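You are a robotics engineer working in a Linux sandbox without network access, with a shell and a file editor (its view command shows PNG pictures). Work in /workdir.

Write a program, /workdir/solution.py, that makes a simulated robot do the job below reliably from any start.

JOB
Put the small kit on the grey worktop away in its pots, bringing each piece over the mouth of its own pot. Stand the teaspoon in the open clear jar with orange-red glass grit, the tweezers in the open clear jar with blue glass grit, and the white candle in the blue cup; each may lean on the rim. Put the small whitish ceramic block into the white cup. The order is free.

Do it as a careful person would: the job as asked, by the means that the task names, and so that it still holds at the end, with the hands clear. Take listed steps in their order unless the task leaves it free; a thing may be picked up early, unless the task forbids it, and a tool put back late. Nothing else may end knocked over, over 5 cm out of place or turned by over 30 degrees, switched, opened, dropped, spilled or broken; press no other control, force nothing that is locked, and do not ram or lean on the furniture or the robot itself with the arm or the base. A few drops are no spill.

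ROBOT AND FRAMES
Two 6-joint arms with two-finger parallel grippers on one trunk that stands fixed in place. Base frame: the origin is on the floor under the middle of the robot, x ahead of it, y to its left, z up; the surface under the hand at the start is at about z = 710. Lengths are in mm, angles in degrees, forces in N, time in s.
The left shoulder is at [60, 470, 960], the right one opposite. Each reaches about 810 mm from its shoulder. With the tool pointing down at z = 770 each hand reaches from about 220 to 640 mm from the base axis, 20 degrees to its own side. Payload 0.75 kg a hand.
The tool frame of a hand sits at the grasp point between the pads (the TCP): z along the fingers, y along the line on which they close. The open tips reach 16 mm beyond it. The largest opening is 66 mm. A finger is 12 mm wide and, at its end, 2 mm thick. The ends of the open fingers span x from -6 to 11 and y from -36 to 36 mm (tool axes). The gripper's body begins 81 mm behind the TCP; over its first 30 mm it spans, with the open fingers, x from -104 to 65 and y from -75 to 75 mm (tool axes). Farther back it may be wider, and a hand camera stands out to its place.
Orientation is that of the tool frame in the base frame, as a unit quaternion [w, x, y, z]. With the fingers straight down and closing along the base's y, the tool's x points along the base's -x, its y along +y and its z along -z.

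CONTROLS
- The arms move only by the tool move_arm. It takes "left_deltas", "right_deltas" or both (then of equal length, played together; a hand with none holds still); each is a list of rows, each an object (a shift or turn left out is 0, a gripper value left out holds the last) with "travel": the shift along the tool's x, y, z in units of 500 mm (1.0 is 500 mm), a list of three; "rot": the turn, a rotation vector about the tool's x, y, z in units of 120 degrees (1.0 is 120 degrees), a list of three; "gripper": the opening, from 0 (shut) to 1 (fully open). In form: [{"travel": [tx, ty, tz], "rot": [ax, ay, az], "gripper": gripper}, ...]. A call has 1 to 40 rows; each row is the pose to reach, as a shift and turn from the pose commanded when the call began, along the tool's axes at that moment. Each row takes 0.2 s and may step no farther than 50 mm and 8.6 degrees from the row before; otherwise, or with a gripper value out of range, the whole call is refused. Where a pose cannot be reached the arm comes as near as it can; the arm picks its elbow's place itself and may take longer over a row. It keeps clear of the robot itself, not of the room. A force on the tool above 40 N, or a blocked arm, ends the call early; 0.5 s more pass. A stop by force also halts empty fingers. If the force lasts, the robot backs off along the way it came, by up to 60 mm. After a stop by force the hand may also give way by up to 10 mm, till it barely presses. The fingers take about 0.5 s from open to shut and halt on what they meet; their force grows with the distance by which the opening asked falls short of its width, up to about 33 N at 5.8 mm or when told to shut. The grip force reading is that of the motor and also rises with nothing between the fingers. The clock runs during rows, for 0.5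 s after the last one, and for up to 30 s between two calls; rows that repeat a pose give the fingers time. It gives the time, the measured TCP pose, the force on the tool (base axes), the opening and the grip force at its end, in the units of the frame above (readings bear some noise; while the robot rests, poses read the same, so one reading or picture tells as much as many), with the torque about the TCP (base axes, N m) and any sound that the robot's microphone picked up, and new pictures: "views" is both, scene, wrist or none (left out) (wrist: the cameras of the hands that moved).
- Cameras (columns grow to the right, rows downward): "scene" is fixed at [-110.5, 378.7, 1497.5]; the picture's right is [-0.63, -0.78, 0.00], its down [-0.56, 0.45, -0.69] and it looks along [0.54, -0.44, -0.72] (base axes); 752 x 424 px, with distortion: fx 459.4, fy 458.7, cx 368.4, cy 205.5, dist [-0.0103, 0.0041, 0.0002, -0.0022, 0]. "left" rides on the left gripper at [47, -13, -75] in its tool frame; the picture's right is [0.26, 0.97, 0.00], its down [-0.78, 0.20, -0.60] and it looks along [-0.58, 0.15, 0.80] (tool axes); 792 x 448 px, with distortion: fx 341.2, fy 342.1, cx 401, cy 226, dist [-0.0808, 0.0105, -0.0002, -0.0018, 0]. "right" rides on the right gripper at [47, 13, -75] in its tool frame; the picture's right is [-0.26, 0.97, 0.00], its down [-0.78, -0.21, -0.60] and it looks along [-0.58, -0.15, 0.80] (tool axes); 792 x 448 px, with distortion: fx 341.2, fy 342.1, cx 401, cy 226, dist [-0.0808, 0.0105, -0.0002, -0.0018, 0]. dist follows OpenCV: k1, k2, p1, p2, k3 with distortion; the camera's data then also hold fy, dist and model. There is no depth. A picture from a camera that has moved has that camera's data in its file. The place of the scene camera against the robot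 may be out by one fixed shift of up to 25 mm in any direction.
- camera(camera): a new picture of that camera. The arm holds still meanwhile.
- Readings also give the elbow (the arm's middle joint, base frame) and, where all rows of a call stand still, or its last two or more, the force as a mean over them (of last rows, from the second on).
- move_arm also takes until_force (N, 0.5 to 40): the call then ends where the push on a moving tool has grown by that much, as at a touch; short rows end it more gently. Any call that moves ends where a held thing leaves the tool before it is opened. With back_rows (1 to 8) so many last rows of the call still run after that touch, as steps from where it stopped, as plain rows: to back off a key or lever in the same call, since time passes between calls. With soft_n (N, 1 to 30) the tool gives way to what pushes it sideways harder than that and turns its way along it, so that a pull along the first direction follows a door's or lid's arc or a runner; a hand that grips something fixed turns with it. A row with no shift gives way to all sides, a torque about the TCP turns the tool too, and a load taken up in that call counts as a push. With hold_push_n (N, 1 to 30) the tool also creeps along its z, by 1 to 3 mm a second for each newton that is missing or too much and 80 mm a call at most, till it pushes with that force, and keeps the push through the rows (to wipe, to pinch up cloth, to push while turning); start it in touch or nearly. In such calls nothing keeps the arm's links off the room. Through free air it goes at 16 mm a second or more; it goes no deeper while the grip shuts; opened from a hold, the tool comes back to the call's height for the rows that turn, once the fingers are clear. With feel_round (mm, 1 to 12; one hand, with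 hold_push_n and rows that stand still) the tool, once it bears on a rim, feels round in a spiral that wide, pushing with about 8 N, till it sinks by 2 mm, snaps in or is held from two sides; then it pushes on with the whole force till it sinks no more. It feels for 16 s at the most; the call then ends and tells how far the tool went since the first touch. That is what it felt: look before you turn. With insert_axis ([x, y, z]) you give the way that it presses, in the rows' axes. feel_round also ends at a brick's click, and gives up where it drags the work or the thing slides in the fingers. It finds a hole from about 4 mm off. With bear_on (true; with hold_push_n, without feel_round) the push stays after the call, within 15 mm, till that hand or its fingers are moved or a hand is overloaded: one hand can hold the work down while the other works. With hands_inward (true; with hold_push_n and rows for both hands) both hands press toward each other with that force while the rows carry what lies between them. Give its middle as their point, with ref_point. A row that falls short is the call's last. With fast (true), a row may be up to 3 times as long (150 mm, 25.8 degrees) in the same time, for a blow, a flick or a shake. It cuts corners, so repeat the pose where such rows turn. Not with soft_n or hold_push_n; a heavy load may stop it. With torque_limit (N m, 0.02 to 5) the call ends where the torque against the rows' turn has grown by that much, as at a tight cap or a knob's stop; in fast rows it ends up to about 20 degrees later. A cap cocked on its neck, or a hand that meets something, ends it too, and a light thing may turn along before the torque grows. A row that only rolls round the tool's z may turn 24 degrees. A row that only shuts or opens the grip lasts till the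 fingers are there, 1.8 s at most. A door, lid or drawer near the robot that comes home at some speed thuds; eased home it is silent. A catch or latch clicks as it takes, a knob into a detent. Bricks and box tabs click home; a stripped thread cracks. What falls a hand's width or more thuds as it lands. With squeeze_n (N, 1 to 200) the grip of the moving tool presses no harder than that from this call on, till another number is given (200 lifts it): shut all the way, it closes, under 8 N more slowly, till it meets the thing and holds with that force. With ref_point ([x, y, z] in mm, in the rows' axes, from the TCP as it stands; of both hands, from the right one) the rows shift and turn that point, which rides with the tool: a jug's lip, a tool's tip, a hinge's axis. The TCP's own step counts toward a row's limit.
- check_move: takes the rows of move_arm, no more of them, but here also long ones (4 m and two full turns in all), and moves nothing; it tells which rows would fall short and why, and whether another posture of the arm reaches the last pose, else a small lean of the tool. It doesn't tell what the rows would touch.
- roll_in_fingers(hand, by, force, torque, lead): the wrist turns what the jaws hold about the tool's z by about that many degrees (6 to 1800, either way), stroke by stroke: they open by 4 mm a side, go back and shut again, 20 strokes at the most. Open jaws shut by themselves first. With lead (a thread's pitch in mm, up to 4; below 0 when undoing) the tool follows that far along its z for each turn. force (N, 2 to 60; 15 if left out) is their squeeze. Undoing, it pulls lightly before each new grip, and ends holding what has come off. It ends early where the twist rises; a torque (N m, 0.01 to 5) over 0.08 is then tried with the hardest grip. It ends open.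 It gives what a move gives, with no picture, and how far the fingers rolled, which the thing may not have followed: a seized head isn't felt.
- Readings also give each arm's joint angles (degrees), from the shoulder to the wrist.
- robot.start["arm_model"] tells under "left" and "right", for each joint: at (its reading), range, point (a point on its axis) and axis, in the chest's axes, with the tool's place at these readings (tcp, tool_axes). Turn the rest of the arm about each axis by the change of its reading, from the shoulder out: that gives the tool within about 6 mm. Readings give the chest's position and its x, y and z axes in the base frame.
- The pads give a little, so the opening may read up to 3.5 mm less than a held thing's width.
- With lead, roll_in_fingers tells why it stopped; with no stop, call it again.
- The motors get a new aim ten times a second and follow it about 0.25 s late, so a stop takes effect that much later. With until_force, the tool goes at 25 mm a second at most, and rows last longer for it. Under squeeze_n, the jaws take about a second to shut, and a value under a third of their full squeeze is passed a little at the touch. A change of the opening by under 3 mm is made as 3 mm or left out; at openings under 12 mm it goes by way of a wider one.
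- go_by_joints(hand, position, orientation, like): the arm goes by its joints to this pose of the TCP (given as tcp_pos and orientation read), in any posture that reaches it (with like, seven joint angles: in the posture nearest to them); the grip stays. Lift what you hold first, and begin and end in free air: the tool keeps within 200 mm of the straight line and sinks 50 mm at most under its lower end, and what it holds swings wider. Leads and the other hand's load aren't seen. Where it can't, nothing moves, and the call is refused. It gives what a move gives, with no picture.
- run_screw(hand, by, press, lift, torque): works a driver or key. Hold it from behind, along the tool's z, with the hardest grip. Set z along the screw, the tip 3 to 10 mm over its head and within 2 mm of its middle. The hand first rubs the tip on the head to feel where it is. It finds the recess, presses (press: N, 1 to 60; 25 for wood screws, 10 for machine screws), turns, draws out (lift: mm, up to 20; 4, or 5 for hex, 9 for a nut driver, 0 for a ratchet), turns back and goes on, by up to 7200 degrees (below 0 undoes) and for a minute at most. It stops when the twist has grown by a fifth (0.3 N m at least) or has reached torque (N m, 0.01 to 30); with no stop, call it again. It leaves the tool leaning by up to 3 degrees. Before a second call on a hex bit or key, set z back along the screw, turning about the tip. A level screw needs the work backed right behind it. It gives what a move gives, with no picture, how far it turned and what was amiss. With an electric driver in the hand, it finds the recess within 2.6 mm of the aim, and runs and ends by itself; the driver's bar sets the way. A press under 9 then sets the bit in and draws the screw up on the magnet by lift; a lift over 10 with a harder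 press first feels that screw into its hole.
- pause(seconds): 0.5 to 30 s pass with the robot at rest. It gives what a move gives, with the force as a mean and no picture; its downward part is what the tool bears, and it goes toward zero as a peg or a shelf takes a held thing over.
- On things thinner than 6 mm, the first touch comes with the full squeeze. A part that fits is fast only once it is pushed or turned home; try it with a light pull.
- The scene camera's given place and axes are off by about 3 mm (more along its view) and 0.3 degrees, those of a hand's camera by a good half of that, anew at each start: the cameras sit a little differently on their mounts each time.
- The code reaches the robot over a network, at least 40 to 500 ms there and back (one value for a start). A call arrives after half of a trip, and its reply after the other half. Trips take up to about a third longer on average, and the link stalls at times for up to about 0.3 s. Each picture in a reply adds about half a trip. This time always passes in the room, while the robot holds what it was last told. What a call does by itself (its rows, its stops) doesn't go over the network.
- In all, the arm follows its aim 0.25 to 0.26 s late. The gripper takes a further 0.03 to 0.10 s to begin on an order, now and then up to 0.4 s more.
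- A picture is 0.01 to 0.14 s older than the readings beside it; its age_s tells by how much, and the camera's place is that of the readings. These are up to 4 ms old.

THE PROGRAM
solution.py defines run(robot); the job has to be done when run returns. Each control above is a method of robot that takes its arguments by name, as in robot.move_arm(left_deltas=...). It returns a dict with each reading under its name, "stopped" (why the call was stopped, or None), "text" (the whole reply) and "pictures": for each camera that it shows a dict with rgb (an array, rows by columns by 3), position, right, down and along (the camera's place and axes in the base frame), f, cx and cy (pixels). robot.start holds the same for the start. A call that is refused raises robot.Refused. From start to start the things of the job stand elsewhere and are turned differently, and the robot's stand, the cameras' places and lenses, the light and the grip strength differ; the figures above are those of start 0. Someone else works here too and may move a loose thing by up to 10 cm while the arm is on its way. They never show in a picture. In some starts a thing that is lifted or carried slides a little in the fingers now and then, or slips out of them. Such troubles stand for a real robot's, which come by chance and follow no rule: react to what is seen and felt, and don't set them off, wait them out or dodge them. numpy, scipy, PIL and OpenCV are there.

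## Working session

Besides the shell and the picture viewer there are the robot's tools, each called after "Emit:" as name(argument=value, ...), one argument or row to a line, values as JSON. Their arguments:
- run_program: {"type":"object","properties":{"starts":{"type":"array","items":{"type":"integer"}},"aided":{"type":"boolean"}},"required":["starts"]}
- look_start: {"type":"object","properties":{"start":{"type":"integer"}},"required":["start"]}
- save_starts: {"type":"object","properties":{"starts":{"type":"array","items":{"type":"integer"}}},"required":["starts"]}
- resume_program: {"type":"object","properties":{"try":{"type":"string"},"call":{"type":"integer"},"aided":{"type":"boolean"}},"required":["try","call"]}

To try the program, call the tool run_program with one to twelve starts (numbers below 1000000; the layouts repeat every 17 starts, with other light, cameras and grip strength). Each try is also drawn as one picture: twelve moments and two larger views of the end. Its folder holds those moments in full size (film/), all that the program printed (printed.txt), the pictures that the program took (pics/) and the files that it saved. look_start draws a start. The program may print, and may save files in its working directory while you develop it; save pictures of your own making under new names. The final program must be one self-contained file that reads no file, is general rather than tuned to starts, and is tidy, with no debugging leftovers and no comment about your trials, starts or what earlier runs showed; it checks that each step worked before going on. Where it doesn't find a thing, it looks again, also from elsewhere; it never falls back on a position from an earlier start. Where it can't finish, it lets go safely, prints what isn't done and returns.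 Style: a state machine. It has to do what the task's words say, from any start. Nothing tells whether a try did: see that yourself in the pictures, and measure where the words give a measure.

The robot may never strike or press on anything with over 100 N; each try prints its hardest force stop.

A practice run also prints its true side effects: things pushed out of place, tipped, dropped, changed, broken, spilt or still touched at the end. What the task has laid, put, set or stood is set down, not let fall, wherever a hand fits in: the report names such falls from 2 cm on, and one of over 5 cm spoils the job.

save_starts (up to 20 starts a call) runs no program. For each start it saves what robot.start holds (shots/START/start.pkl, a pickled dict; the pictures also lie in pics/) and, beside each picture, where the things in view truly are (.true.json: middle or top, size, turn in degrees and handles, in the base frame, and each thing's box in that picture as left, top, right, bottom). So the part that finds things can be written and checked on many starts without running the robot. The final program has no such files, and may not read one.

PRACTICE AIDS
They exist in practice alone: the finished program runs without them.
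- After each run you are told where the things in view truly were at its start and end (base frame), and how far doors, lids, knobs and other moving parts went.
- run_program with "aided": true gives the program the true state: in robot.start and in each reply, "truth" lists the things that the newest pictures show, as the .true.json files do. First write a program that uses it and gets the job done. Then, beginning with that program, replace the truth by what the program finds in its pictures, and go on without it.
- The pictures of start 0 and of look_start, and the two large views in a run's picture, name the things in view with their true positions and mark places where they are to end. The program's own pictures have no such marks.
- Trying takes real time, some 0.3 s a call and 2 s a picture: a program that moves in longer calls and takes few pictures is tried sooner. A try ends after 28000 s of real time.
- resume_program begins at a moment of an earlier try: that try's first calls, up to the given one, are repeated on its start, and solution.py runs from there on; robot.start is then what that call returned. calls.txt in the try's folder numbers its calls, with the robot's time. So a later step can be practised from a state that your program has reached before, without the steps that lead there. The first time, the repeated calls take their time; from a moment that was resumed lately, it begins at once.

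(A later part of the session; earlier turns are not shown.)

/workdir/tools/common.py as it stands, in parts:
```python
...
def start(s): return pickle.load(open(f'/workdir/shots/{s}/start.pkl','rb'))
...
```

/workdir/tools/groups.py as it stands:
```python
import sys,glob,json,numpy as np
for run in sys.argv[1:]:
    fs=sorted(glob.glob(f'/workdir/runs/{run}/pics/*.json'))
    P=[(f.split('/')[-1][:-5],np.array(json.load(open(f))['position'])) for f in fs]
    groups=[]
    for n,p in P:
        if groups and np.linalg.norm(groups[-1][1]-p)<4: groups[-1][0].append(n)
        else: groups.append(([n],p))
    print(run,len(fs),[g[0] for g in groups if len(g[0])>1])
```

Emit:
run_program(
  starts=[1054,1055,1056,1057,1058,1059,1060,1061],
)

```text
start 1054: the program ran to its end; ended at 678 s after 453 calls; force stops 0; side effects: none; picture: runs/039_start1054/film.png
truly, at the start (base frame, mm): teaspoon middle [320.0, -46.0, 717.0], turned -102.0 degrees; jar use orange top [486.0, -21.0, 714.0], turned -41.0 degrees; tweezers middle [394.0, 130.0, 711.0], turned -108.0 degrees; jar use blue top [535.0, 119.0, 714.0], turned 84.0 degrees; spare candle middle [353.0, 330.0, 719.0], turned -90.0 degrees; cup top [514.0, 292.0, 714.0], turned 98.0 degrees; tall kiln post middle [416.0, -239.0, 735.0], turned -169.0 degrees; mixing cup middle [533.0, -159.0, 738.0], turned 73.0 degrees; frit jar middle [486.0, -21.0, 767.0], turned -41.0 degrees; tweezers arm middle [390.0, 118.0, 715.0], turned to -0.0 degrees (shut 0.0, open 4.0); frit jar middle [535.0, 119.0, 767.0], turned 84.0 degrees; mixing cup middle [514.0, 292.0, 738.0], turned 98.0 degrees; jar lid middle [700.0, 239.0, 968.0], turned -109.0 degrees; jar lid middle [704.0, 159.0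, 968.0], turned -94.0 degrees; frit stock jar middle [699.0, 310.0, 1065.0], turned -84.0 degrees; jar lid middle [701.0, 318.0, 968.0], turned -98.0 degrees
truly, at the end (base frame, mm): teaspoon middle [498.0, -21.0, 787.0], turned 170.0 degrees; jar use orange top [486.0, -21.0, 714.0], turned -41.0 degrees; tweezers middle [540.0, 134.0, 792.0], turned -69.0 degrees; jar use blue top [535.0, 119.0, 714.0], turned 84.0 degrees; spare candle middle [516.0, 293.0, 781.0], turned 97.0 degrees; cup top [515.0, 292.0, 714.0], turned 98.0 degrees; tall kiln post middle [531.0, -161.0, 739.0], turned 48.0 degrees; mixing cup middle [533.0, -159.0, 738.0], turned 73.0 degrees; frit stock jar middle [699.0, 310.0, 1065.0], turned -84.0 degrees; frit stock jar middle [701.0, 397.0, 1065.0], turned -89.0 degrees; frit stock jar middle [700.0, 324.0, 1213.0], turned -88.0 degrees; powder stock jar middle [704.0, -333.0, 1137.0], turned -108.0 degrees; powder stock jar middle [701.0, -259.0, 1137.0], turned -105.0 degrees; frit stock jar middle [700.0, 411.0, 1213.0], turned -103.0 degrees; powder stock jar middle [704.0, -413.0, 1137.0], turned -111.0 degrees; mixing cup middle [515.0, 292.0, 738.0], turned 98.0 degrees
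truly, parts that move: tweezers arm turns from 0 (shut) to 4 (open) degrees: -0 at the start, -0 to -0 on the way, -0 at the end
lift: stopped in row 11 (left hand): the held thing left the tool; the commanded pose is now the measured one
approach: the candle may have been moved
Not confirmed by sight: the teaspoon, let go in the jar with orange-red grit.

start 1055: the program ran to its end; ended at 436 s after 322 calls; force stops 0; side effects: none; picture: runs/039_start1055/film.png
truly, at the start (base frame, mm): teaspoon middle [352.0, -229.0, 717.0], turned -101.0 degrees; jar use orange top [478.0, -43.0, 714.0], turned 106.0 degrees; tweezers middle [477.0, 353.0, 711.0], turned 81.0 degrees; jar use blue top [462.0, 92.0, 714.0], turned 93.0 degrees; spare candle middle [353.0, 280.0, 719.0], turned -90.0 degrees; cup top [512.0, 207.0, 714.0], turned 129.0 degrees; tall kiln post middle [515.0, -339.0, 735.0], turned -6.0 degrees; mixing cup middle [490.0, -208.0, 738.0], turned 45.0 degrees; frit jar middle [478.0, -43.0, 767.0], turned 106.0 degrees; frit jar middle [462.0, 92.0, 767.0], turned 93.0 degrees; jar lid middle [705.0, -110.0, 1012.0], turned -82.0 degrees; jar lid middle [698.0, -197.0, 1012.0], turned -96.0 degrees; powder stock jar middle [705.0, -110.0, 960.0], turned -82.0 degrees; powder stock jar middle [698.0, -197.0, 960.0], turned -96.0 degrees; jar lid middle [706.0, -21.0, 1012.0], turned -95.0 degrees; powder stock jar middle [700.0, -74.0, 1137.0], turned -102.0 degrees
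truly, at the end (base frame, mm): teaspoon middle [488.0, -45.0, 783.0], turned 170.0 degrees; jar use orange top [478.0, -43.0, 714.0], turned 106.0 degrees; tweezers middle [463.0, 105.0, 795.0], turned 91.0 degrees; jar use blue top [462.0, 92.0, 714.0], turned 93.0 degrees; spare candle middle [515.0, 207.0, 781.0], turned 35.0 degrees; cup top [513.0, 206.0, 714.0], turned 129.0 degrees; tall kiln post middle [492.0, -215.0, 739.0], turned 51.0 degrees; mixing cup middle [490.0, -210.0, 738.0], turned 45.0 degrees; frit stock jar middle [701.0, 347.0, 1065.0], turned -89.0 degrees; jar lid middle [699.0, 260.0, 1117.0], turned -84.0 degrees; jar lid middle [693.0, -343.0, 1012.0], turned -86.0 degrees; tweezers arm middle [463.0, 111.0, 806.0], turned to -0.0 degrees (shut 0.0, open 4.0); powder stock jar middle [701.0, -309.0, 1137.0], turned -105.0 degrees; jar lid middle [700.0, 434.0, 1117.0], turned -91.0 degrees; frit stock jar middle [699.0, 260.0, 1065.0], turned -84.0 degrees; frit stock jar middle [700.0, 361.0, 1213.0], turned -103.0 degrees
truly, parts that move: tweezers arm turns from 0 (shut) to 4 (open) degrees: -0 at the start, -0 to -0 on the way, -0 at the end

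start 1056: the program ran to its end; ended at 614 s after 423 calls; force stops 0; side effects: none; picture: runs/039_start1056/film.png
truly, at the start (base frame, mm): teaspoon middle [356.0, -175.0, 717.0], turned -152.0 degrees; jar use orange top [524.0, -43.0, 714.0], turned 26.0 degrees; tweezers middle [435.0, 112.0, 711.0], turned 86.0 degrees; jar use blue top [498.0, 83.0, 714.0], turned 166.0 degrees; spare candle middle [353.0, 280.0, 719.0], turned -90.0 degrees; cup top [489.0, 192.0, 714.0], turned 88.0 degrees; tall kiln post middle [344.0, -278.0, 735.0], turned 170.0 degrees; mixing cup middle [533.0, -292.0, 738.0], turned 11.0 degrees; frit jar middle [524.0, -43.0, 767.0], turned 26.0 degrees; frit jar middle [498.0, 83.0, 767.0], turned 166.0 degrees; powder stock jar middle [698.0, -197.0, 960.0], turned -96.0 degrees; jar lid middle [698.0, -197.0, 1012.0], turned -96.0 degrees; powder stock jar middle [694.0, -271.0, 960.0], turned -89.0 degrees; tweezers arm middle [436.0, 125.0, 715.0], turned to -0.0 degrees (shut 0.0, open 4.0); jar lid middle [694.0, -271.0, 1012.0], turned -89.0 degrees; powder stock jar middle [705.0, -110.0, 960.0], turned -82.0 degrees
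truly, at the end (base frame, mm): teaspoon middle [538.0, -44.0, 788.0], turned 170.0 degrees; jar use orange top [524.0, -43.0, 714.0], turned 26.0 degrees; tweezers middle [513.0, 84.0, 792.0], turned -177.0 degrees; jar use blue top [498.0, 83.0, 714.0], turned 166.0 degrees; spare candle middle [491.0, 190.0, 781.0], turned 87.0 degrees; cup top [491.0, 191.0, 714.0], turned 89.0 degrees; tall kiln post middle [536.0, -291.0, 739.0], turned -119.0 degrees; mixing cup middle [535.0, -291.0, 738.0], turned 11.0 degrees; jar lid middle [693.0, -343.0, 1012.0], turned -86.0 degrees; powder stock jar middle [701.0, -309.0, 1137.0], turned -105.0 degrees; powder stock jar middle [704.0, -383.0, 1137.0], turned -108.0 degrees; frit stock jar middle [701.0, 347.0, 1065.0], turned -89.0 degrees; jar lid middle [694.0, -271.0, 1012.0], turned -89.0 degrees; jar lid middle [699.0, 260.0, 1117.0], turned -84.0 degrees; jar lid middle [701.0, -309.0, 1189.0], turned -105.0 degrees; jar lid middle [700.0, 434.0, 1117.0], turned -91.0 degrees
truly, parts that move: tweezers arm turns from 0 (shut) to 4 (open) degrees: -0 at the start, -0 to -0 on the way, -0 at the end
approach: the candle may have been moved

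start 1057: the program ran to its end; ended at 495 s after 329 calls; force stops 0; side effects: none; picture: runs/039_start1057/film.png
truly, at the start (base frame, mm): teaspoon middle [328.0, 30.0, 717.0], turned -161.0 degrees; jar use orange top [540.0, 41.0, 714.0], turned 122.0 degrees; tweezers middle [382.0, 141.0, 711.0], turned -33.0 degrees; jar use blue top [513.0, 214.0, 714.0], turned 46.0 degrees; spare candle middle [353.0, 380.0, 719.0], turned -90.0 degrees; cup top [518.0, 388.0, 714.0], turned -25.0 degrees; tall kiln post middle [471.0, -221.0, 735.0], turned 23.0 degrees; mixing cup middle [502.0, -130.0, 738.0], turned 144.0 degrees; frit jar middle [513.0, 214.0, 767.0], turned 46.0 degrees; frit stock jar middle [693.0, 204.0, 1065.0], turned -104.0 degrees; frit stock jar middle [704.0, 279.0, 1065.0], turned -82.0 degrees; tweezers arm middle [392.0, 135.0, 715.0], turned to -0.0 degrees (shut 0.0, open 4.0); jar lid middle [704.0, 209.0, 968.0], turned -94.0 degrees; jar lid middle [700.0, 289.0, 968.0], turned -109.0 degrees; frit stock jar middle [699.0, 360.0, 1065.0], turned -84.0 degrees; powder stock jar middle [698.0, 103.0, 1137.0], turned -102.0 degrees
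truly, at the end (base frame, mm): teaspoon middle [553.0, 42.0, 786.0], turned 177.0 degrees; jar use orange top [540.0, 41.0, 714.0], turned 122.0 degrees; tweezers middle [511.0, 229.0, 792.0], turned -66.0 degrees; jar use blue top [513.0, 214.0, 714.0], turned 46.0 degrees; spare candle middle [522.0, 388.0, 781.0], turned 92.0 degrees; tall kiln post middle [510.0, -138.0, 739.0], turned 110.0 degrees; mixing cup middle [506.0, -133.0, 738.0], turned 145.0 degrees; tweezers arm middle [508.0, 225.0, 780.0], turned to -0.0 degrees (shut 0.0, open 4.0); frit stock jar middle [699.0, 360.0, 1065.0], turned -84.0 degrees; powder stock jar middle [704.0, -283.0, 1137.0], turned -108.0 degrees; jar lid middle [693.0, -243.0, 1012.0], turned -86.0 degrees; frit stock jar middle [700.0, 375.0, 1213.0], turned -88.0 degrees; frit stock jar middle [704.0, 279.0, 1065.0], turned -82.0 degrees; jar lid middle [704.0, -283.0, 1189.0], turned -108.0 degrees; frit stock jar middle [701.0, 447.0, 1065.0], turned -89.0 degrees; frit stock jar middle [704.0, 289.0, 1213.0], turned -105.0 degrees
truly, parts that move: tweezers arm turns from 0 (shut) to 4 (open) degrees: -0 at the start, -0 to -0 on the way, -0 at the end

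start 1058: the program ran to its end; ended at 570 s after 386 calls; force stops 1, the hardest at 40 N; side effects: none; picture: runs/039_start1058/film.png
truly, at the start (base frame, mm): teaspoon middle [324.0, 70.0, 717.0], turned 97.0 degrees; jar use orange top [450.0, -16.0, 714.0], turned -101.0 degrees; tweezers middle [281.0, 240.0, 711.0], turned 178.0 degrees; jar use blue top [422.0, 110.0, 714.0], turned 125.0 degrees; spare candle middle [303.0, 330.0, 719.0], turned -90.0 degrees; cup top [442.0, 296.0, 714.0], turned -2.0 degrees; tall kiln post middle [299.0, -102.0, 735.0], turned 63.0 degrees; mixing cup middle [447.0, -270.0, 738.0], turned 7.0 degrees; jar lid middle [651.0, 318.0, 968.0], turned -98.0 degrees; frit stock jar middle [649.0, 310.0, 1065.0], turned -84.0 degrees; jar lid middle [655.0, 404.0, 968.0], turned -104.0 degrees; frit stock jar middle [651.0, 318.0, 916.0], turned -98.0 degrees; frit stock jar middle [651.0, 397.0, 1065.0], turned -89.0 degrees; jar lid middle [650.0, 239.0, 968.0], turned -109.0 degrees; frit stock jar middle [655.0, 404.0, 916.0], turned -104.0 degrees; frit stock jar middle [650.0, 239.0, 916.0], turned -109.0 degrees
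truly, at the end (base frame, mm): teaspoon middle [457.0, -10.0, 786.0], turned -122.0 degrees; jar use orange top [450.0, -16.0, 714.0], turned -101.0 degrees; tweezers middle [421.0, 93.0, 792.0], turned 79.0 degrees; jar use blue top [422.0, 110.0, 714.0], turned 125.0 degrees; spare candle middle [446.0, 298.0, 781.0], turned 110.0 degrees; tall kiln post middle [447.0, -272.0, 739.0], turned 29.0 degrees; mixing cup middle [448.0, -270.0, 738.0], turned 7.0 degrees; powder stock jar middle [654.0, -333.0, 1137.0], turned -108.0 degrees; jar lid middle [643.0, -293.0, 1012.0], turned -86.0 degrees; frit stock jar middle [649.0, 310.0, 1065.0], turned -84.0 degrees; powder stock jar middle [651.0, -259.0, 1137.0], turned -105.0 degrees; powder stock jar middle [654.0, -413.0, 1137.0], turned -111.0 degrees; frit stock jar middle [651.0, 397.0, 1065.0], turned -89.0 degrees; frit stock jar middle [650.0, 324.0, 1213.0], turned -88.0 degrees; jar lid middle [651.0, -407.0, 1012.0], turned -92.0 degrees; frit stock jar middle [650.0, 411.0, 1213.0], turned -103.0 degrees
truly, parts that move: tweezers arm turns from 0 (shut) to 4 (open) degrees: -0 at the start, -0 to -0 on the way, -0 at the end
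check: stopped (right hand): the force on the tool passed its limit at 40 N (the readings are from after the stop); the commanded pose is now the measured one

start 1059: the program ran to its end; ended at 601 s after 352 calls; force stops 0; side effects: none; picture: runs/039_start1059/film.png
truly, at the start (base frame, mm): teaspoon middle [391.0, -104.0, 717.0], turned 82.0 degrees; jar use orange top [486.0, -57.0, 714.0], turned -42.0 degrees; tweezers middle [319.0, 44.0, 711.0], turned -177.0 degrees; jar use blue top [483.0, 55.0, 714.0], turned -110.0 degrees; spare candle middle [303.0, 280.0, 719.0], turned -90.0 degrees; cup top [457.0, 164.0, 714.0], turned 155.0 degrees; tall kiln post middle [337.0, -379.0, 735.0], turned -45.0 degrees; mixing cup middle [432.0, -305.0, 738.0], turned -7.0 degrees; jar lid middle [645.0, -271.0, 1012.0], turned -89.0 degrees; jar lid middle [648.0, -197.0, 1012.0], turned -96.0 degrees; powder stock jar middle [645.0, -271.0, 960.0], turned -89.0 degrees; powder stock jar middle [648.0, -197.0, 960.0], turned -96.0 degrees; powder stock jar middle [654.0, -234.0, 1137.0], turned -84.0 degrees; jar lid middle [643.0, -343.0, 1012.0], turned -86.0 degrees; powder stock jar middle [651.0, -309.0, 1137.0], turned -105.0 degrees; powder stock jar middle [643.0, -343.0, 960.0], turned -86.0 degrees
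truly, at the end (base frame, mm): teaspoon middle [489.0, -74.0, 784.0], turned 96.0 degrees; jar use orange top [486.0, -57.0, 714.0], turned -42.0 degrees; tweezers middle [485.0, 41.0, 792.0], turned 98.0 degrees; jar use blue top [483.0, 55.0, 714.0], turned -110.0 degrees; spare candle middle [457.0, 163.0, 781.0], turned 98.0 degrees; cup top [459.0, 163.0, 714.0], turned 155.0 degrees; tall kiln post middle [436.0, -304.0, 739.0], turned -40.0 degrees; mixing cup middle [433.0, -305.0, 738.0], turned -6.0 degrees; powder stock jar middle [651.0, -309.0, 1137.0], turned -105.0 degrees; jar lid middle [643.0, -343.0, 1012.0], turned -86.0 degrees; powder stock jar middle [654.0, -383.0, 1137.0], turned -108.0 degrees; frit stock jar middle [651.0, 347.0, 1065.0], turned -89.0 degrees; frit stock jar middle [650.0, 361.0, 1213.0], turned -103.0 degrees; frit stock jar middle [649.0, 260.0, 1065.0], turned -84.0 degrees; powder stock jar middle [654.0, -234.0, 1137.0], turned -84.0 degrees; frit stock jar middle [650.0, 434.0, 1065.0], turned -91.0 degrees
truly, parts that move: tweezers arm turns from 0 (shut) to 4 (open) degrees: -0 at the start, -0 to -0 on the way, -0 at the end

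start 1060: the program ran to its end; ended at 751 s after 504 calls; force stops 0; side effects: none; picture: runs/039_start1060/film.png
truly, at the start (base frame, mm): teaspoon middle [318.0, -85.0, 717.0], turned 14.0 degrees; jar use orange top [456.0, 11.0, 714.0], turned -70.0 degrees; tweezers middle [306.0, 232.0, 711.0], turned 65.0 degrees; jar use blue top [442.0, 115.0, 714.0], turned -170.0 degrees; spare candle middle [303.0, 330.0, 719.0], turned -90.0 degrees; cup top [445.0, 333.0, 714.0], turned 24.0 degrees; tall kiln post middle [434.0, -307.0, 735.0], turned -126.0 degrees; mixing cup middle [454.0, -110.0, 738.0], turned 111.0 degrees; frit stock jar middle [654.0, 229.0, 1065.0], turned -82.0 degrees; frit stock jar middle [643.0, 154.0, 1065.0], turned -104.0 degrees; frit stock jar middle [649.0, 310.0, 1065.0], turned -84.0 degrees; jar lid middle [650.0, 239.0, 968.0], turned -109.0 degrees; jar lid middle [648.0, -147.0, 1012.0], turned -96.0 degrees; powder stock jar middle [655.0, -105.0, 1137.0], turned -97.0 degrees; jar lid middle [655.0, -60.0, 1012.0], turned -82.0 degrees; jar lid middle [651.0, 318.0, 968.0], turned -98.0 degrees
truly, at the end (base frame, mm): teaspoon middle [458.0, 23.0, 784.0], turned -84.0 degrees; jar use orange top [456.0, 11.0, 714.0], turned -70.0 degrees; tweezers middle [431.0, 122.0, 796.0], turned 162.0 degrees; jar use blue top [442.0, 115.0, 714.0], turned -170.0 degrees; spare candle middle [447.0, 333.0, 781.0], turned 111.0 degrees; cup top [446.0, 333.0, 714.0], turned 24.0 degrees; tall kiln post middle [457.0, -108.0, 739.0], turned -141.0 degrees; mixing cup middle [455.0, -109.0, 738.0], turned 111.0 degrees; powder stock jar middle [654.0, -333.0, 1137.0], turned -108.0 degrees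; jar lid middle [643.0, -293.0, 1012.0], turned -86.0 degrees; powder stock jar middle [654.0, -413.0, 1137.0], turned -111.0 degrees; powder stock jar middle [651.0, -259.0, 1137.0], turned -105.0 degrees; frit stock jar middle [649.0, 310.0, 1065.0], turned -84.0 degrees; jar lid middle [651.0, -407.0, 1012.0], turned -92.0 degrees; jar lid middle [654.0, -333.0, 1189.0], turned -108.0 degrees; frit stock jar middle [651.0, 397.0, 1065.0], turned -89.0 degrees
truly, parts that move: tweezers arm turns from 0 (shut) to 4 (open) degrees: -0 at the start, -0 to 0.1 on the way, -0 at the end
approach: the block may have been moved
approach: the block may have been moved
approach: the blue cup may have been moved

start 1061: the program ran to its end; ended at 961 s after 614 calls; force stops 0; side effects: none; picture: runs/039_start1061/film.png
truly, at the start (base frame, mm): teaspoon middle [300.0, -121.0, 717.0], turned 177.0 degrees; jar use orange top [435.0, -63.0, 714.0], turned 148.0 degrees; tweezers middle [307.0, 220.0, 711.0], turned 170.0 degrees; jar use blue top [378.0, 58.0, 714.0], turned -149.0 degrees; spare candle middle [253.0, 280.0, 719.0], turned -90.0 degrees; cup top [426.0, 326.0, 714.0], turned -91.0 degrees; tall kiln post middle [294.0, -252.0, 735.0], turned 23.0 degrees; mixing cup middle [429.0, -246.0, 738.0], turned -92.0 degrees; jar lid middle [598.0, -197.0, 1012.0], turned -96.0 degrees; frit jar middle [435.0, -63.0, 767.0], turned 148.0 degrees; jar lid middle [605.0, -110.0, 1012.0], turned -82.0 degrees; frit stock jar middle [593.0, 104.0, 1065.0], turned -104.0 degrees; powder stock jar middle [598.0, -197.0, 960.0], turned -96.0 degrees; powder stock jar middle [605.0, -110.0, 960.0], turned -82.0 degrees; frit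 stock jar middle [604.0, 179.0, 1065.0], turned -82.0 degrees; jar lid middle [600.0, 189.0, 968.0], turned -109.0 degrees
truly, at the end (base frame, mm): teaspoon middle [439.0, -77.0, 783.0], turned 106.0 degrees; jar use orange top [435.0, -63.0, 714.0], turned 148.0 degrees; tweezers middle [391.0, 50.0, 792.0], turned 160.0 degrees; jar use blue top [378.0, 58.0, 714.0], turned -149.0 degrees; spare candle middle [429.0, 326.0, 781.0], turned 121.0 degrees; cup top [428.0, 325.0, 714.0], turned -91.0 degrees; tall kiln post middle [432.0, -249.0, 740.0], turned 62.0 degrees; mixing cup middle [433.0, -247.0, 738.0], turned -92.0 degrees; powder stock jar middle [601.0, -309.0, 1137.0], turned -105.0 degrees; jar lid middle [593.0, -343.0, 1012.0], turned -86.0 degrees; powder stock jar middle [604.0, -383.0, 1137.0], turned -108.0 degrees; jar lid middle [601.0, 347.0, 1117.0], turned -89.0 degrees; frit stock jar middle [601.0, 347.0, 1065.0], turned -89.0 degrees; jar lid middle [594.0, -271.0, 1012.0], turned -89.0 degrees; jar lid middle [599.0, 260.0, 1117.0], turned -84.0 degrees; frit stock jar middle [599.0, 260.0, 1065.0], turned -84.0 degrees
truly, parts that move: tweezers arm turns from 0 (shut) to 4 (open) degrees: -0 at the start, -0 to -0 on the way, -0 at the end
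lift: stopped in row 11 (right hand): the held thing left the tool; the commanded pose is now the measured one
lift: stopped in row 8 (right hand): the held thing left the tool; the commanded pose is now the measured one
approach: the block may have been moved
approach: the candle may have been moved
approach: the block may have been moved
```

View /workdir/runs/039_start1054/film.png

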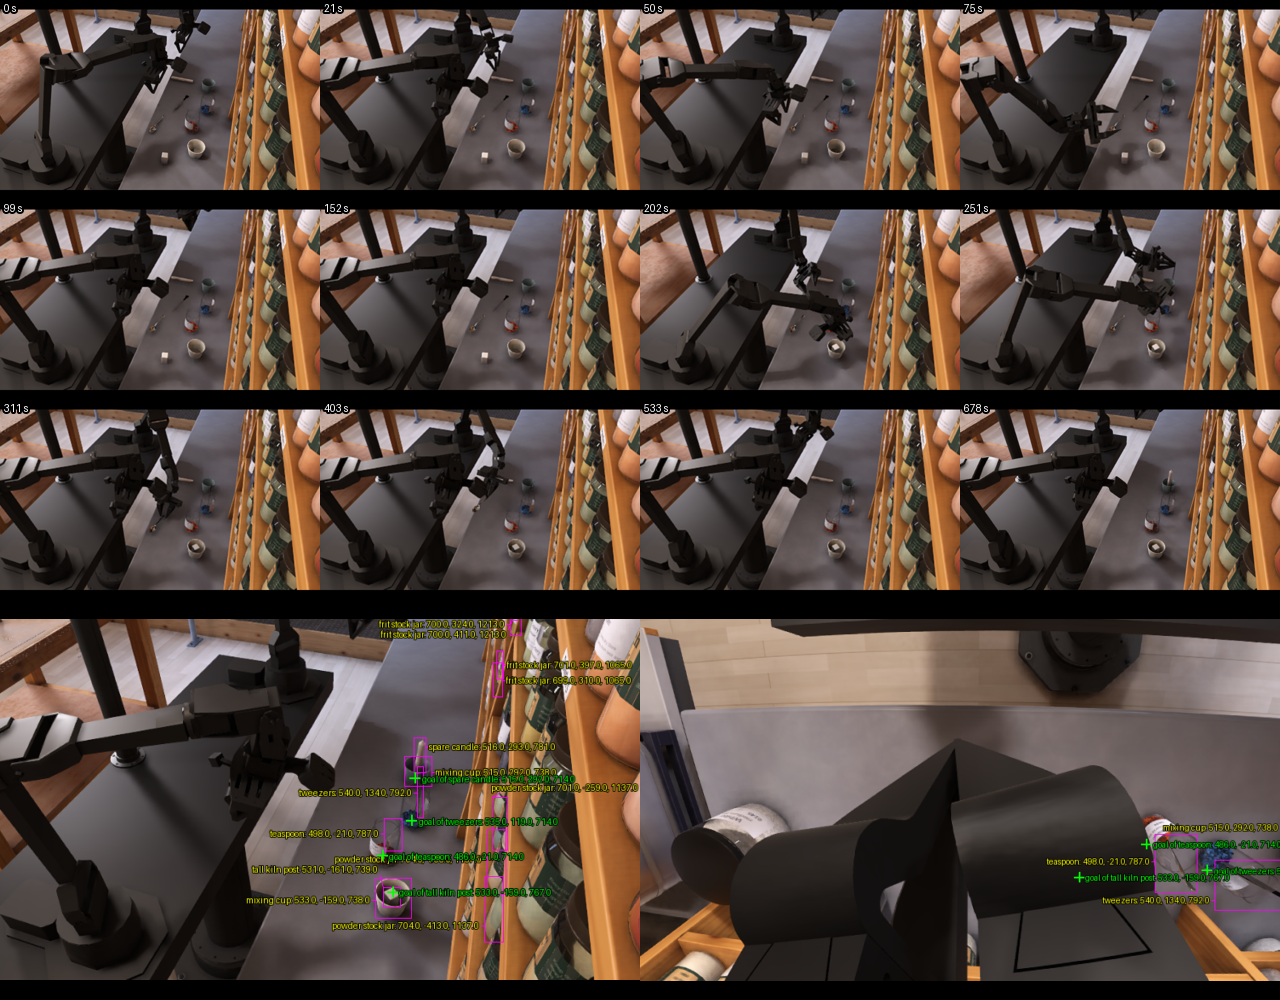

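View /workdir/runs/039_start1058/film.png

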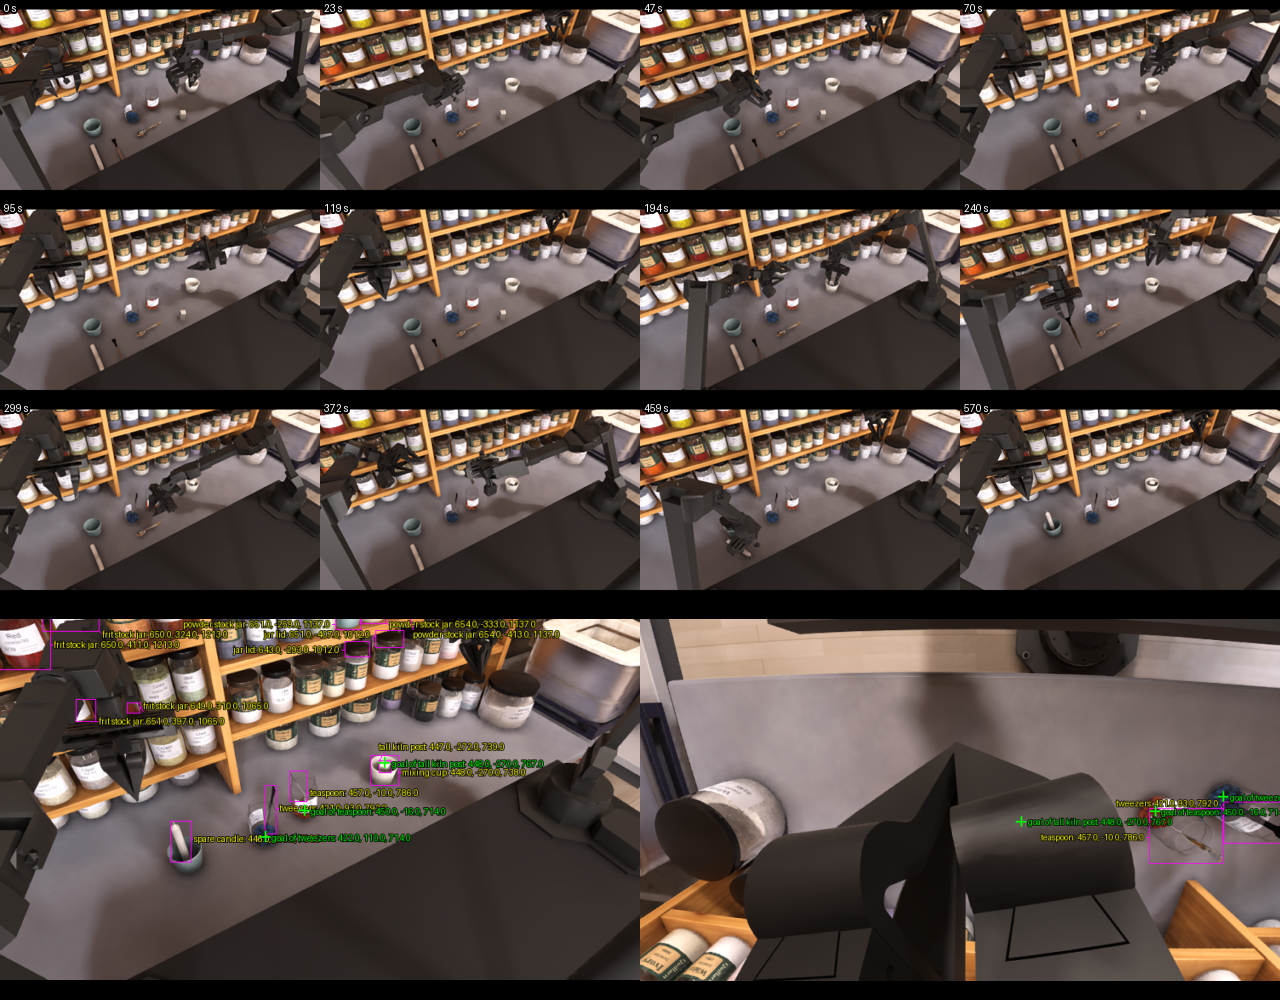

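View /workdir/runs/039_start1061/film.png

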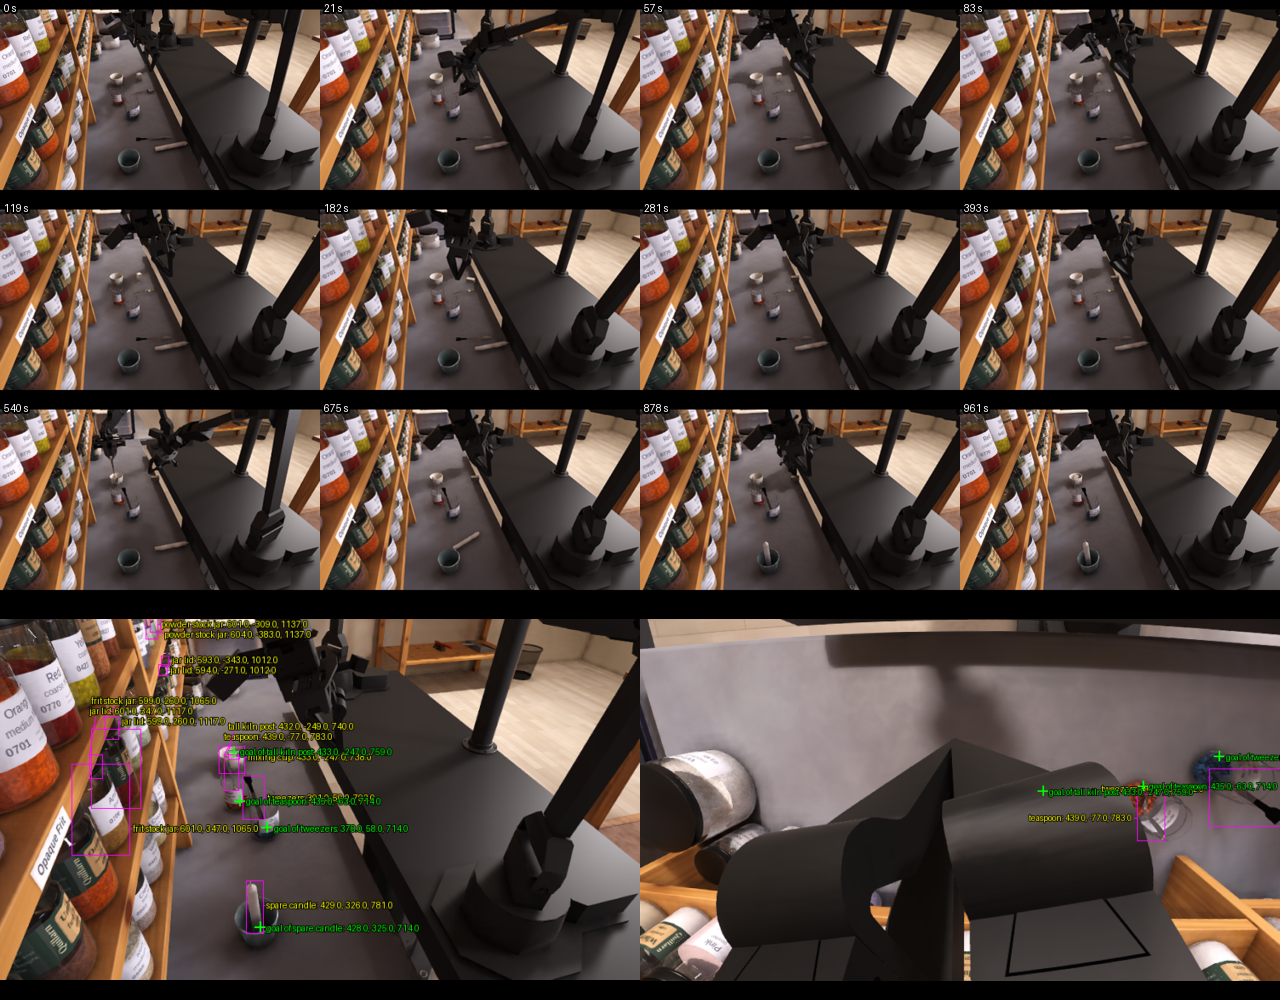

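```bash
cd /workdir; cmp solution.py bak/final_v4.py && echo same; grep -nE "open\(|pickle|truth|imwrite|\.save|np\.load|start [0-9]|TODO|debug" solution.py | head; grep -nE "^(import|from) " solution.py; python3 -m py_compile solution.py && echo compiles; sed -n 1,30p solution.py; grep -n -i "stop" runs/039_start1058/calls.txt | head -5 | cut -c1-250
```

```text
same
9:import itertools
10:from dataclasses import dataclass, replace
11:from enum import Enum
12:from functools import partial
14:import cv2
15:import numpy as np
16:from scipy.spatial.transform import Rotation
compiles
"""Put the small kit on the worktop away in its pots.

The arms first photograph the bench and work out the zero errors of their joints from the
pictures. Then each piece is found, gripped, turned upright, checked over its pot with the
other hand's camera, lowered to the pot's floor and let go.

Lengths are in mm and angles in degrees. Poses are true poses in the base frame.
"""
import itertools
from dataclasses import dataclass, replace
from enum import Enum
from functools import partial

import cv2
import numpy as np
from scipy.spatial.transform import Rotation

TABLE_Z = 710.0
FULL_OPENING = 66.0
HOVER = 90.0
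OVER_RIM = 28.0
UP = np.array([0.0, 0.0, 1.0])
TOOL_DOWN = np.diag([-1.0, 1.0, -1.0])
FINGERTIPS = np.array([(x, y, 17.0) for x in (-4.0, 7.0) for y in (-1.0, 1.0)])

# A grip is a row of: which end of the piece is its foot, the distance from the foot, the tool's tilt
# toward the foot, its lean to the side, whether it is turned half round, the opening, an offset to the
# side and a penalty. With an offset it is a rake: both fingers stand beside the piece, tilted over it.
END, REACH, TILT, LEAN, FLIP, OPENING, BESIDE, PENALTY = range(8)
```

```bash
cd /workdir/runs/039_start1058 && ls && cat printed.txt | cut -c1-250 && head -3 calls.txt | cut -c1-250 && grep -n -i -E "force|limit" calls.txt | head -10 | cut -c1-200; ls film | head -20; ls pics | wc -l; cd /workdir; OMP_NUM_THREADS=1 python3 tools/groups.py 039_start1058 2>&1 | head -30 | cut -c1-200
```

```text
calls.txt
film
film.png
pics
printed.txt
solution.py
check: stopped (right hand): the force on the tool passed its limit at 40 N (the readings are from after the stop); the commanded pose is now the measured one
1 1.5 s go_by_joints
2 3.0 s go_by_joints
3 3.8 s move_arm
00_0s.png
01_23s.png
02_47s.png
03_70s.png
04_95s.png
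05_119s.png
06_194s.png
07_240s.png
08_299s.png
09_372s.png
10_459s.png
11_570s.png
176
039_start1058 88 [['138_left', '140_left', '142_left', '145_left', '159_left'], ['185_right', '192_right', '194_right', '196_right', '215_right'], ['273_left', '280_left', '283_left', '285_left', '288
```

```bash
cd /workdir && grep -n "def check" solution.py && sed -n "$(grep -n '    def check' solution.py | tail -1 | cut -d: -f1),+45p" solution.py
```

```text
1826:    def check(self):
    def check(self):
        """See that the piece has stayed in its pot; if it isn't seen there, look round."""
        piece, arm = self.piece, self.picking.arm
        rise(self.bench, arm)
        park(self.bench, arm)
        if shows_in_pot(self.empty_pot, arm.partner.look(), piece):
            self.confirmed.add(piece)
        park(self.bench, arm.partner)
        return State.CHOOSE if piece in self.confirmed else State.SEARCH

    # trouble, and the end

    def recover(self):
        """Set down what is still held, get the hands clear and look round again."""
        if self.bench.edge_x is None:
            return State.SURVEY if self.troubles < 3 else State.FINISH
        if self.piece:
            piece, arm = self.piece, self.picking.arm
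            piece.tries += 1
            if arm.empty and self.failed in (State.NUDGE, State.LIFT):
                piece.disfavour(self.picking.grip, REACH, TILT, LEAN)
            if not arm.empty and self.failed not in (State.LAY, State.RECOVER):
                rise(self.bench, arm)
                self.picking.shifting = False
                return State.LAY
            over_pot = (self.failed in (State.CARRY, State.LOWER)
                        and norm((arm.pos - piece.pot.pos)[:2]) < piece.pot.width / 2)
            self.set_down(arm)
            if over_pot:
                piece.pot.content = piece
                return State.CHECK
        for arm in self.arms:
            rise(self.bench, arm)
        return State.SEARCH

    def set_down(self, arm):
        """Let go of whatever is in the fingers, as low as it goes at this spot."""
        if not arm.empty:
            line = arm.pos - np.arange(0.0, 400.0, 6.0)[:, None] * UP
            way = arm.solve(line, arm.rot, np.sign(arm.q[4]))
            room = (arm.leeway(way) > 0) & (self.bench.clearance(arm, way, arm.opening, arm.hold) > 3)
            arm.follow(way[np.cumprod(room) > 0])
        self.let_go(arm, self.picking.grip[OPENING])

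    def finish(self):
        for arm in sorted(self.arms, key=lambda arm: arm.hold is None):
```

```bash
cd /workdir/runs/039_start1058 && ls pics | grep png | tr '\n' ' '; echo; sed -n '150,386p' calls.txt | awk '{printf "%s:%s:%s ", $1,$2,substr($4,1,2)} END{print ""}' | fold -w 220
```

```text
000_left.png 000_right.png 000_scene.png 006_left.png 009_left.png 013_left.png 017_left.png 019_left.png 023_left.png 027_left.png 030_left.png 037_left.png 039_left.png 047_right.png 050_right.png 054_right.png 058_right.png 060_right.png 064_right.png 068_right.png 071_right.png 078_right.png 080_right.png 088_left.png 090_left.png 092_left.png 096_left.png 098_left.png 101_left.png 105_right.png 108_right.png 110_right.png 113_right.png 116_right.png 118_right.png 124_right.png 126_right.png 129_right.png 138_left.png 140_left.png 142_left.png 145_left.png 159_left.png 166_left.png 168_left.png 170_left.png 185_right.png 192_right.png 194_right.png 196_right.png 215_right.png 223_right.png 226_right.png 228_right.png 257_right.png 259_right.png 261_right.png 273_left.png 280_left.png 283_left.png 285_left.png 288_left.png 290_left.png 292_left.png 313_left.png 320_left.png 322_left.png 324_left.png 344_left.png 346_left.png 349_left.png 361_right.png 368_right.png 370_right.png 372_right.png 391_right.png 402_left.png 405_left.png 407_left.png 410_left.png 412_left.png 414_left.png 418_right.png 420_right.png 422_right.png 425_right.png 427_right.png 429_right.png 
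150:234.6:mo 151:236.4:mo 152:238.0:mo 153:240.2:go 154:241.9:go 155:243.7:go 156:244.6:mo 157:249.4:mo 158:251.2:mo 159:253.5:mo 160:254.4:mo 161:255.3:mo 162:256.1:mo 163:257.2:mo 164:258.1:mo 165:262.9:mo 166:263.8:mo
 167:264.9:mo 168:265.8:mo 169:266.6:mo 170:267.5:mo 171:268.4:mo 172:269.2:mo 173:270.1:mo 174:271.0:mo 175:271.8:mo 176:272.7:mo 177:273.6:mo 178:274.6:mo 179:276.3:pa 180:281.4:mo 181:283.1:go 182:284.9:go 183:285.8:m
o 184:287.7:go 185:289.5:go 186:291.3:go 187:293.8:mo 188:295.4:go 189:297.1:go 190:297.9:mo 191:298.8:mo 192:301.3:mo 193:302.2:mo 194:303.9:mo 195:304.8:mo 196:306.5:mo 197:307.3:mo 198:308.2:mo 199:309.2:mo 200:310.1:
mo 201:311.4:mo 202:312.2:mo 203:313.1:mo 204:313.9:mo 205:315.0:mo 206:316.0:mo 207:317.9:mo 208:319.1:mo 209:320.0:mo 210:320.8:mo 211:321.8:mo 212:322.6:mo 213:323.4:mo 214:324.5:mo 215:326.2:pa 216:328.4:mo 217:329.4
:mo 218:331.6:go 219:333.3:go 220:335.0:go 221:335.9:mo 222:336.8:mo 223:339.3:mo 224:340.2:mo 225:341.9:mo 226:342.7:mo 227:344.6:mo 228:345.5:mo 229:346.4:mo 230:347.2:mo 231:348.3:mo 232:351.4:mo 233:352.8:mo 234:353.
9:mo 235:356.3:go 236:358.0:go 237:358.9:mo 238:362.8:mo 239:365.5:mo 240:372.1:mo 241:373.0:mo 242:373.9:mo 243:374.7:mo 244:376.3:mo 245:377.3:mo 246:378.1:mo 247:379.9:mo 248:380.7:mo 249:382.5:mo 250:383.3:mo 251:384
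.1:mo 252:385.9:mo 253:386.7:mo 254:391.5:mo 255:392.4:mo 256:393.3:mo 257:394.2:mo 258:395.0:mo 259:395.9:mo 260:396.8:mo 261:397.6:mo 262:398.5:mo 263:399.4:mo 264:400.2:mo 265:401.1:mo 266:401.9:mo 267:402.8:mo 268:40
3.6:mo 269:404.7:mo 270:406.4:pa 271:411.8:mo 272:413.4:go 273:414.9:go 274:415.8:mo 275:417.6:go 276:419.4:go 277:421.5:mo 278:423.0:go 279:424.6:go 280:425.4:mo 281:426.3:mo 282:428.8:mo 283:429.7:mo 284:431.4:mo 285:4
32.2:mo 286:433.7:mo 287:434.5:mo 288:435.4:mo 289:436.5:mo 290:437.5:mo 291:440.4:mo 292:441.7:mo 293:442.6:mo 294:443.4:mo 295:444.3:mo 296:445.2:mo 297:446.0:mo 298:447.1:mo 299:448.8:pa 300:451.0:mo 301:452.0:mo 302:
453.7:go 303:454.6:mo 304:455.4:mo 305:457.9:mo 306:458.8:mo 307:460.6:mo 308:461.4:mo 309:462.9:mo 310:463.8:mo 311:464.6:mo 312:465.9:mo 313:469.0:mo 314:470.1:mo 315:473.9:go 316:475.9:go 317:477.5:go 318:479.2:go 319
:480.8:go 320:481.7:mo 321:487.8:mo 322:490.0:mo 323:492.1:mo 324:493.0:mo 325:493.8:mo 326:494.7:mo 327:496.2:mo 328:497.1:mo 329:499.8:mo 330:500.7:mo 331:501.7:mo 332:502.5:mo 333:503.4:mo 334:504.2:mo 335:505.1:mo 33
6:506.0:mo 337:506.9:mo 338:507.7:mo 339:508.6:mo 340:509.5:mo 341:510.3:mo 342:511.2:mo 343:512.2:mo 344:513.9:pa 345:517.4:mo 346:519.2:go 347:521.0:go 348:521.9:mo 349:525.8:go 350:526.7:mo 351:528.3:pa 352:531.6:go 3
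53:532.9:go 354:534.6:go 355:536.2:go 356:537.9:go 357:539.0:mo 358:539.8:go 359:540.7:mo 360:541.9:go 361:542.8:mo 362:544.0:go 363:544.8:mo 364:546.1:go 365:547.4:go 366:548.2:mo 367:549.4:go 368:550.3:mo 369:551.4:go 
370:552.3:mo 371:553.7:go 372:555.0:mo 373:555.9:go 374:556.8:mo 375:558.0:go 376:558.8:mo 377:560.1:go 378:561.1:mo 379:562.4:go 380:563.6:go 381:564.5:mo 382:565.7:go 383:566.5:mo 384:567.9:go 385:568.7:mo 386:570.2:go
 
```

```bash
cd /workdir && cat runs/039_start1058/pics/391_right.json | tr -d ' \n' | cut -c1-500; echo
cat > solution.py <<'EOF'
def run(robot):
    print(robot.start["text"][:1500])
    r = robot.pause(seconds=0.5)
    print(r["text"][:1200])
    for c in ("scene", "left", "right"):
        robot.camera(camera=c)
EOF
```

```text
{"position":[530.2,0.2,1050.7],"right":[0.1021,-0.5717,-0.8141],"down":[-0.9393,-0.325,0.1104],"along":[-0.3277,0.7533,-0.5702],"f":341.2,"cx":401.0,"cy":226.0,"fy":342.1,"dist":[-0.0808,0.0105,-0.0002,-0.0018,0],"model":"radial","age_s":0.089}
```

Emit:
resume_program(
  try="039_start1058",
  call=349,
)

```text
start 1058: the program ran to its end; ended at 528 s after 4 calls; force stops 1, the hardest at 40 N; side effects: none; picture: runs/040_start1058/film.png
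truly, at the start (base frame, mm): teaspoon middle [324.0, 70.0, 717.0], turned 97.0 degrees; jar use orange top [450.0, -16.0, 714.0], turned -101.0 degrees; tweezers middle [281.0, 240.0, 711.0], turned 178.0 degrees; jar use blue top [422.0, 110.0, 714.0], turned 125.0 degrees; spare candle middle [303.0, 330.0, 719.0], turned -90.0 degrees; cup top [442.0, 296.0, 714.0], turned -2.0 degrees; tall kiln post middle [299.0, -102.0, 735.0], turned 63.0 degrees; mixing cup middle [447.0, -270.0, 738.0], turned 7.0 degrees; jar lid middle [651.0, 318.0, 968.0], turned -98.0 degrees; frit stock jar middle [649.0, 310.0, 1065.0], turned -84.0 degrees; jar lid middle [655.0, 404.0, 968.0], turned -104.0 degrees; frit stock jar middle [651.0, 318.0, 916.0], turned -98.0 degrees; frit stock jar middle [651.0, 397.0, 1065.0], turned -89.0 degrees; jar lid middle [650.0, 239.0, 968.0], turned -109.0 degrees; frit stock jar middle [655.0, 404.0, 916.0], turned -104.0 degrees; frit stock jar middle [650.0, 239.0, 916.0], turned -109.0 degrees
truly, at the end (base frame, mm): teaspoon middle [457.0, -10.0, 786.0], turned -122.0 degrees; jar use orange top [450.0, -16.0, 714.0], turned -101.0 degrees; tweezers middle [421.0, 93.0, 792.0], turned 79.0 degrees; jar use blue top [422.0, 110.0, 714.0], turned 125.0 degrees; spare candle middle [446.0, 298.0, 781.0], turned 110.0 degrees; cup top [443.0, 295.0, 714.0], turned -2.0 degrees; tall kiln post middle [447.0, -272.0, 739.0], turned 29.0 degrees; mixing cup middle [448.0, -270.0, 738.0], turned 7.0 degrees; powder stock jar middle [648.0, 53.0, 1137.0], turned -102.0 degrees; jar lid middle [648.0, 53.0, 1189.0], turned -102.0 degrees; jar lid middle [643.0, 154.0, 1117.0], turned -104.0 degrees; frit stock jar middle [655.0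, 159.0, 1213.0], turned -101.0 degrees; powder stock jar middle [650.0, -24.0, 1137.0], turned -102.0 degrees; frit stock jar middle [643.0, 154.0, 1065.0], turned -104.0 degrees; jar lid middle [656.0, 29.0, 1012.0], turned -95.0 degrees; jar lid middle [654.0, 229.0, 1117.0], turned -82.0 degrees
truly, parts that move: tweezers arm turns from 0 (shut) to 4 (open) degrees: -0 at the start, -0 to -0 on the way, -0 at the end
time_s: 525.8
left_tcp_pos: [291.4, 337.3, 1103.1]
left_orientation: [-0.166, 0.102, 0.981, -0.005]
left_ft_force: [4.5, -3.6, 4.2]
left_wrist_torque: [0.11, 0.22, -0.03]
left_gripper_width: 42.1
left_grip_force: 0.2
left_joint angles: [25.0, -6.0, 0.0, 90.8, 7.1, 113.0, 14.8]
left_elbow: [85.0, 457.8, 1265.3]
right_tcp_pos: [531.1, 76.5, 1150.8]
right_orientation: [-0.526, 0.758, 0.087, 0.377]
right_ft_force: [3.8, 2.7, 2.6]
right_wrist_torque: [-0.22, 0.12, 0.19]
right_gripper_width: 65.5
right_grip_force: 0.1
right_joint angles: [44.9, 37.8, 0.0, 47.7, -131.2, -21.0, -1.7]
right_elbow: [224.0, -306.9, 1160.0]
chest position: [-0.2, 0.1, 960.0]
chest axes: [[1.0, 0.0, 0.0], [0.0, 1.0, 0.0], [0.0, 0.0, 1.0]]
stops so far: 1, the hardest at 40 N
stopped (right hand): the force on the tool passed its limit at 40 N (the readings are from after the stop); the commanded pose is now the measured one
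time_s: 527.0
left_tcp_pos: [291.5, 337.3, 1103.1]
left_orientation: [-0.166, 0.102, 0.981, -0.005]
left_ft_force: [3.7, -1.9, 3.9]
left_mean force: [4.04, -2.87, 3.97]
left_wrist_torque: [0.07, 0.19, 0.01]
left_gripper_width: 42.1
left_grip_force: 0.1
left_joint angles: [25.0, -6.0, 0.0, 90.8, 7.1, 113.0, 14.8]
left_elbow: [85.0, 457.8, 1265.3]
right_tcp_pos: [535.5, 75.6, 1147.2]
right_orientation: [-0.528, 0.751, 0.078, 0.388]
right_ft_force: [9.9, 6.5, 3.3]
right_mean force: [10.2, 6.46, 3.24]
right_wrist_torque: [-0.25, 0.08, 0.27]
right_gripper_width: 65.5
right_grip_force: 0.0
right_joint angles: [44.9, 37.8, 0.0, 49.3, -126.8, -18.3, -6.2]
right_elbow: [224.0, -306.9, 1160.0]
chest position: [-0.2, 0.1, 960.0]
chest axes: [[1.0, 0.0, 0.0], [0.0, 1.0, 0.0], [0.0, 0.0, 1.0]]
stops so far: 1, the hardest at 40 N
```

```bash
cd /workdir && cp bak/final_v4.py solution.py && cmp solution.py runs/039_start1058/solution.py && echo restored; ls runs/040_start1058/pics runs/040_start1058/film
python3 - <<'EOF'
import glob
from PIL import Image
fs=sorted(glob.glob('/workdir/runs/040_start1058/pics/*.png'))[-3:]
print(fs)
ims=[Image.open(f).convert('RGB') for f in fs]
W=Image.new('RGB',(1584,448+848))
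for f,im in zip(fs,ims):
    if 'scene' in f: W.paste(im.resize((1504,848)),(0,0))
    elif 'left' in f: W.paste(im,(0,848))
    else: W.paste(im,(792,848))
W.save('/tmp/stop1058.png')
EOF
```

```text
restored
runs/040_start1058/film:
00_0s.png
01_23s.png
02_47s.png
03_70s.png
04_95s.png
05_119s.png
06_194s.png
07_240s.png
08_299s.png
09_372s.png
10_459s.png
11_528s.png

runs/040_start1058/pics:
395_scene.json
395_scene.png
396_left.json
396_left.png
397_right.json
397_right.png
['/workdir/runs/040_start1058/pics/395_scene.png', '/workdir/runs/040_start1058/pics/396_left.png', '/workdir/runs/040_start1058/pics/397_right.png']
```

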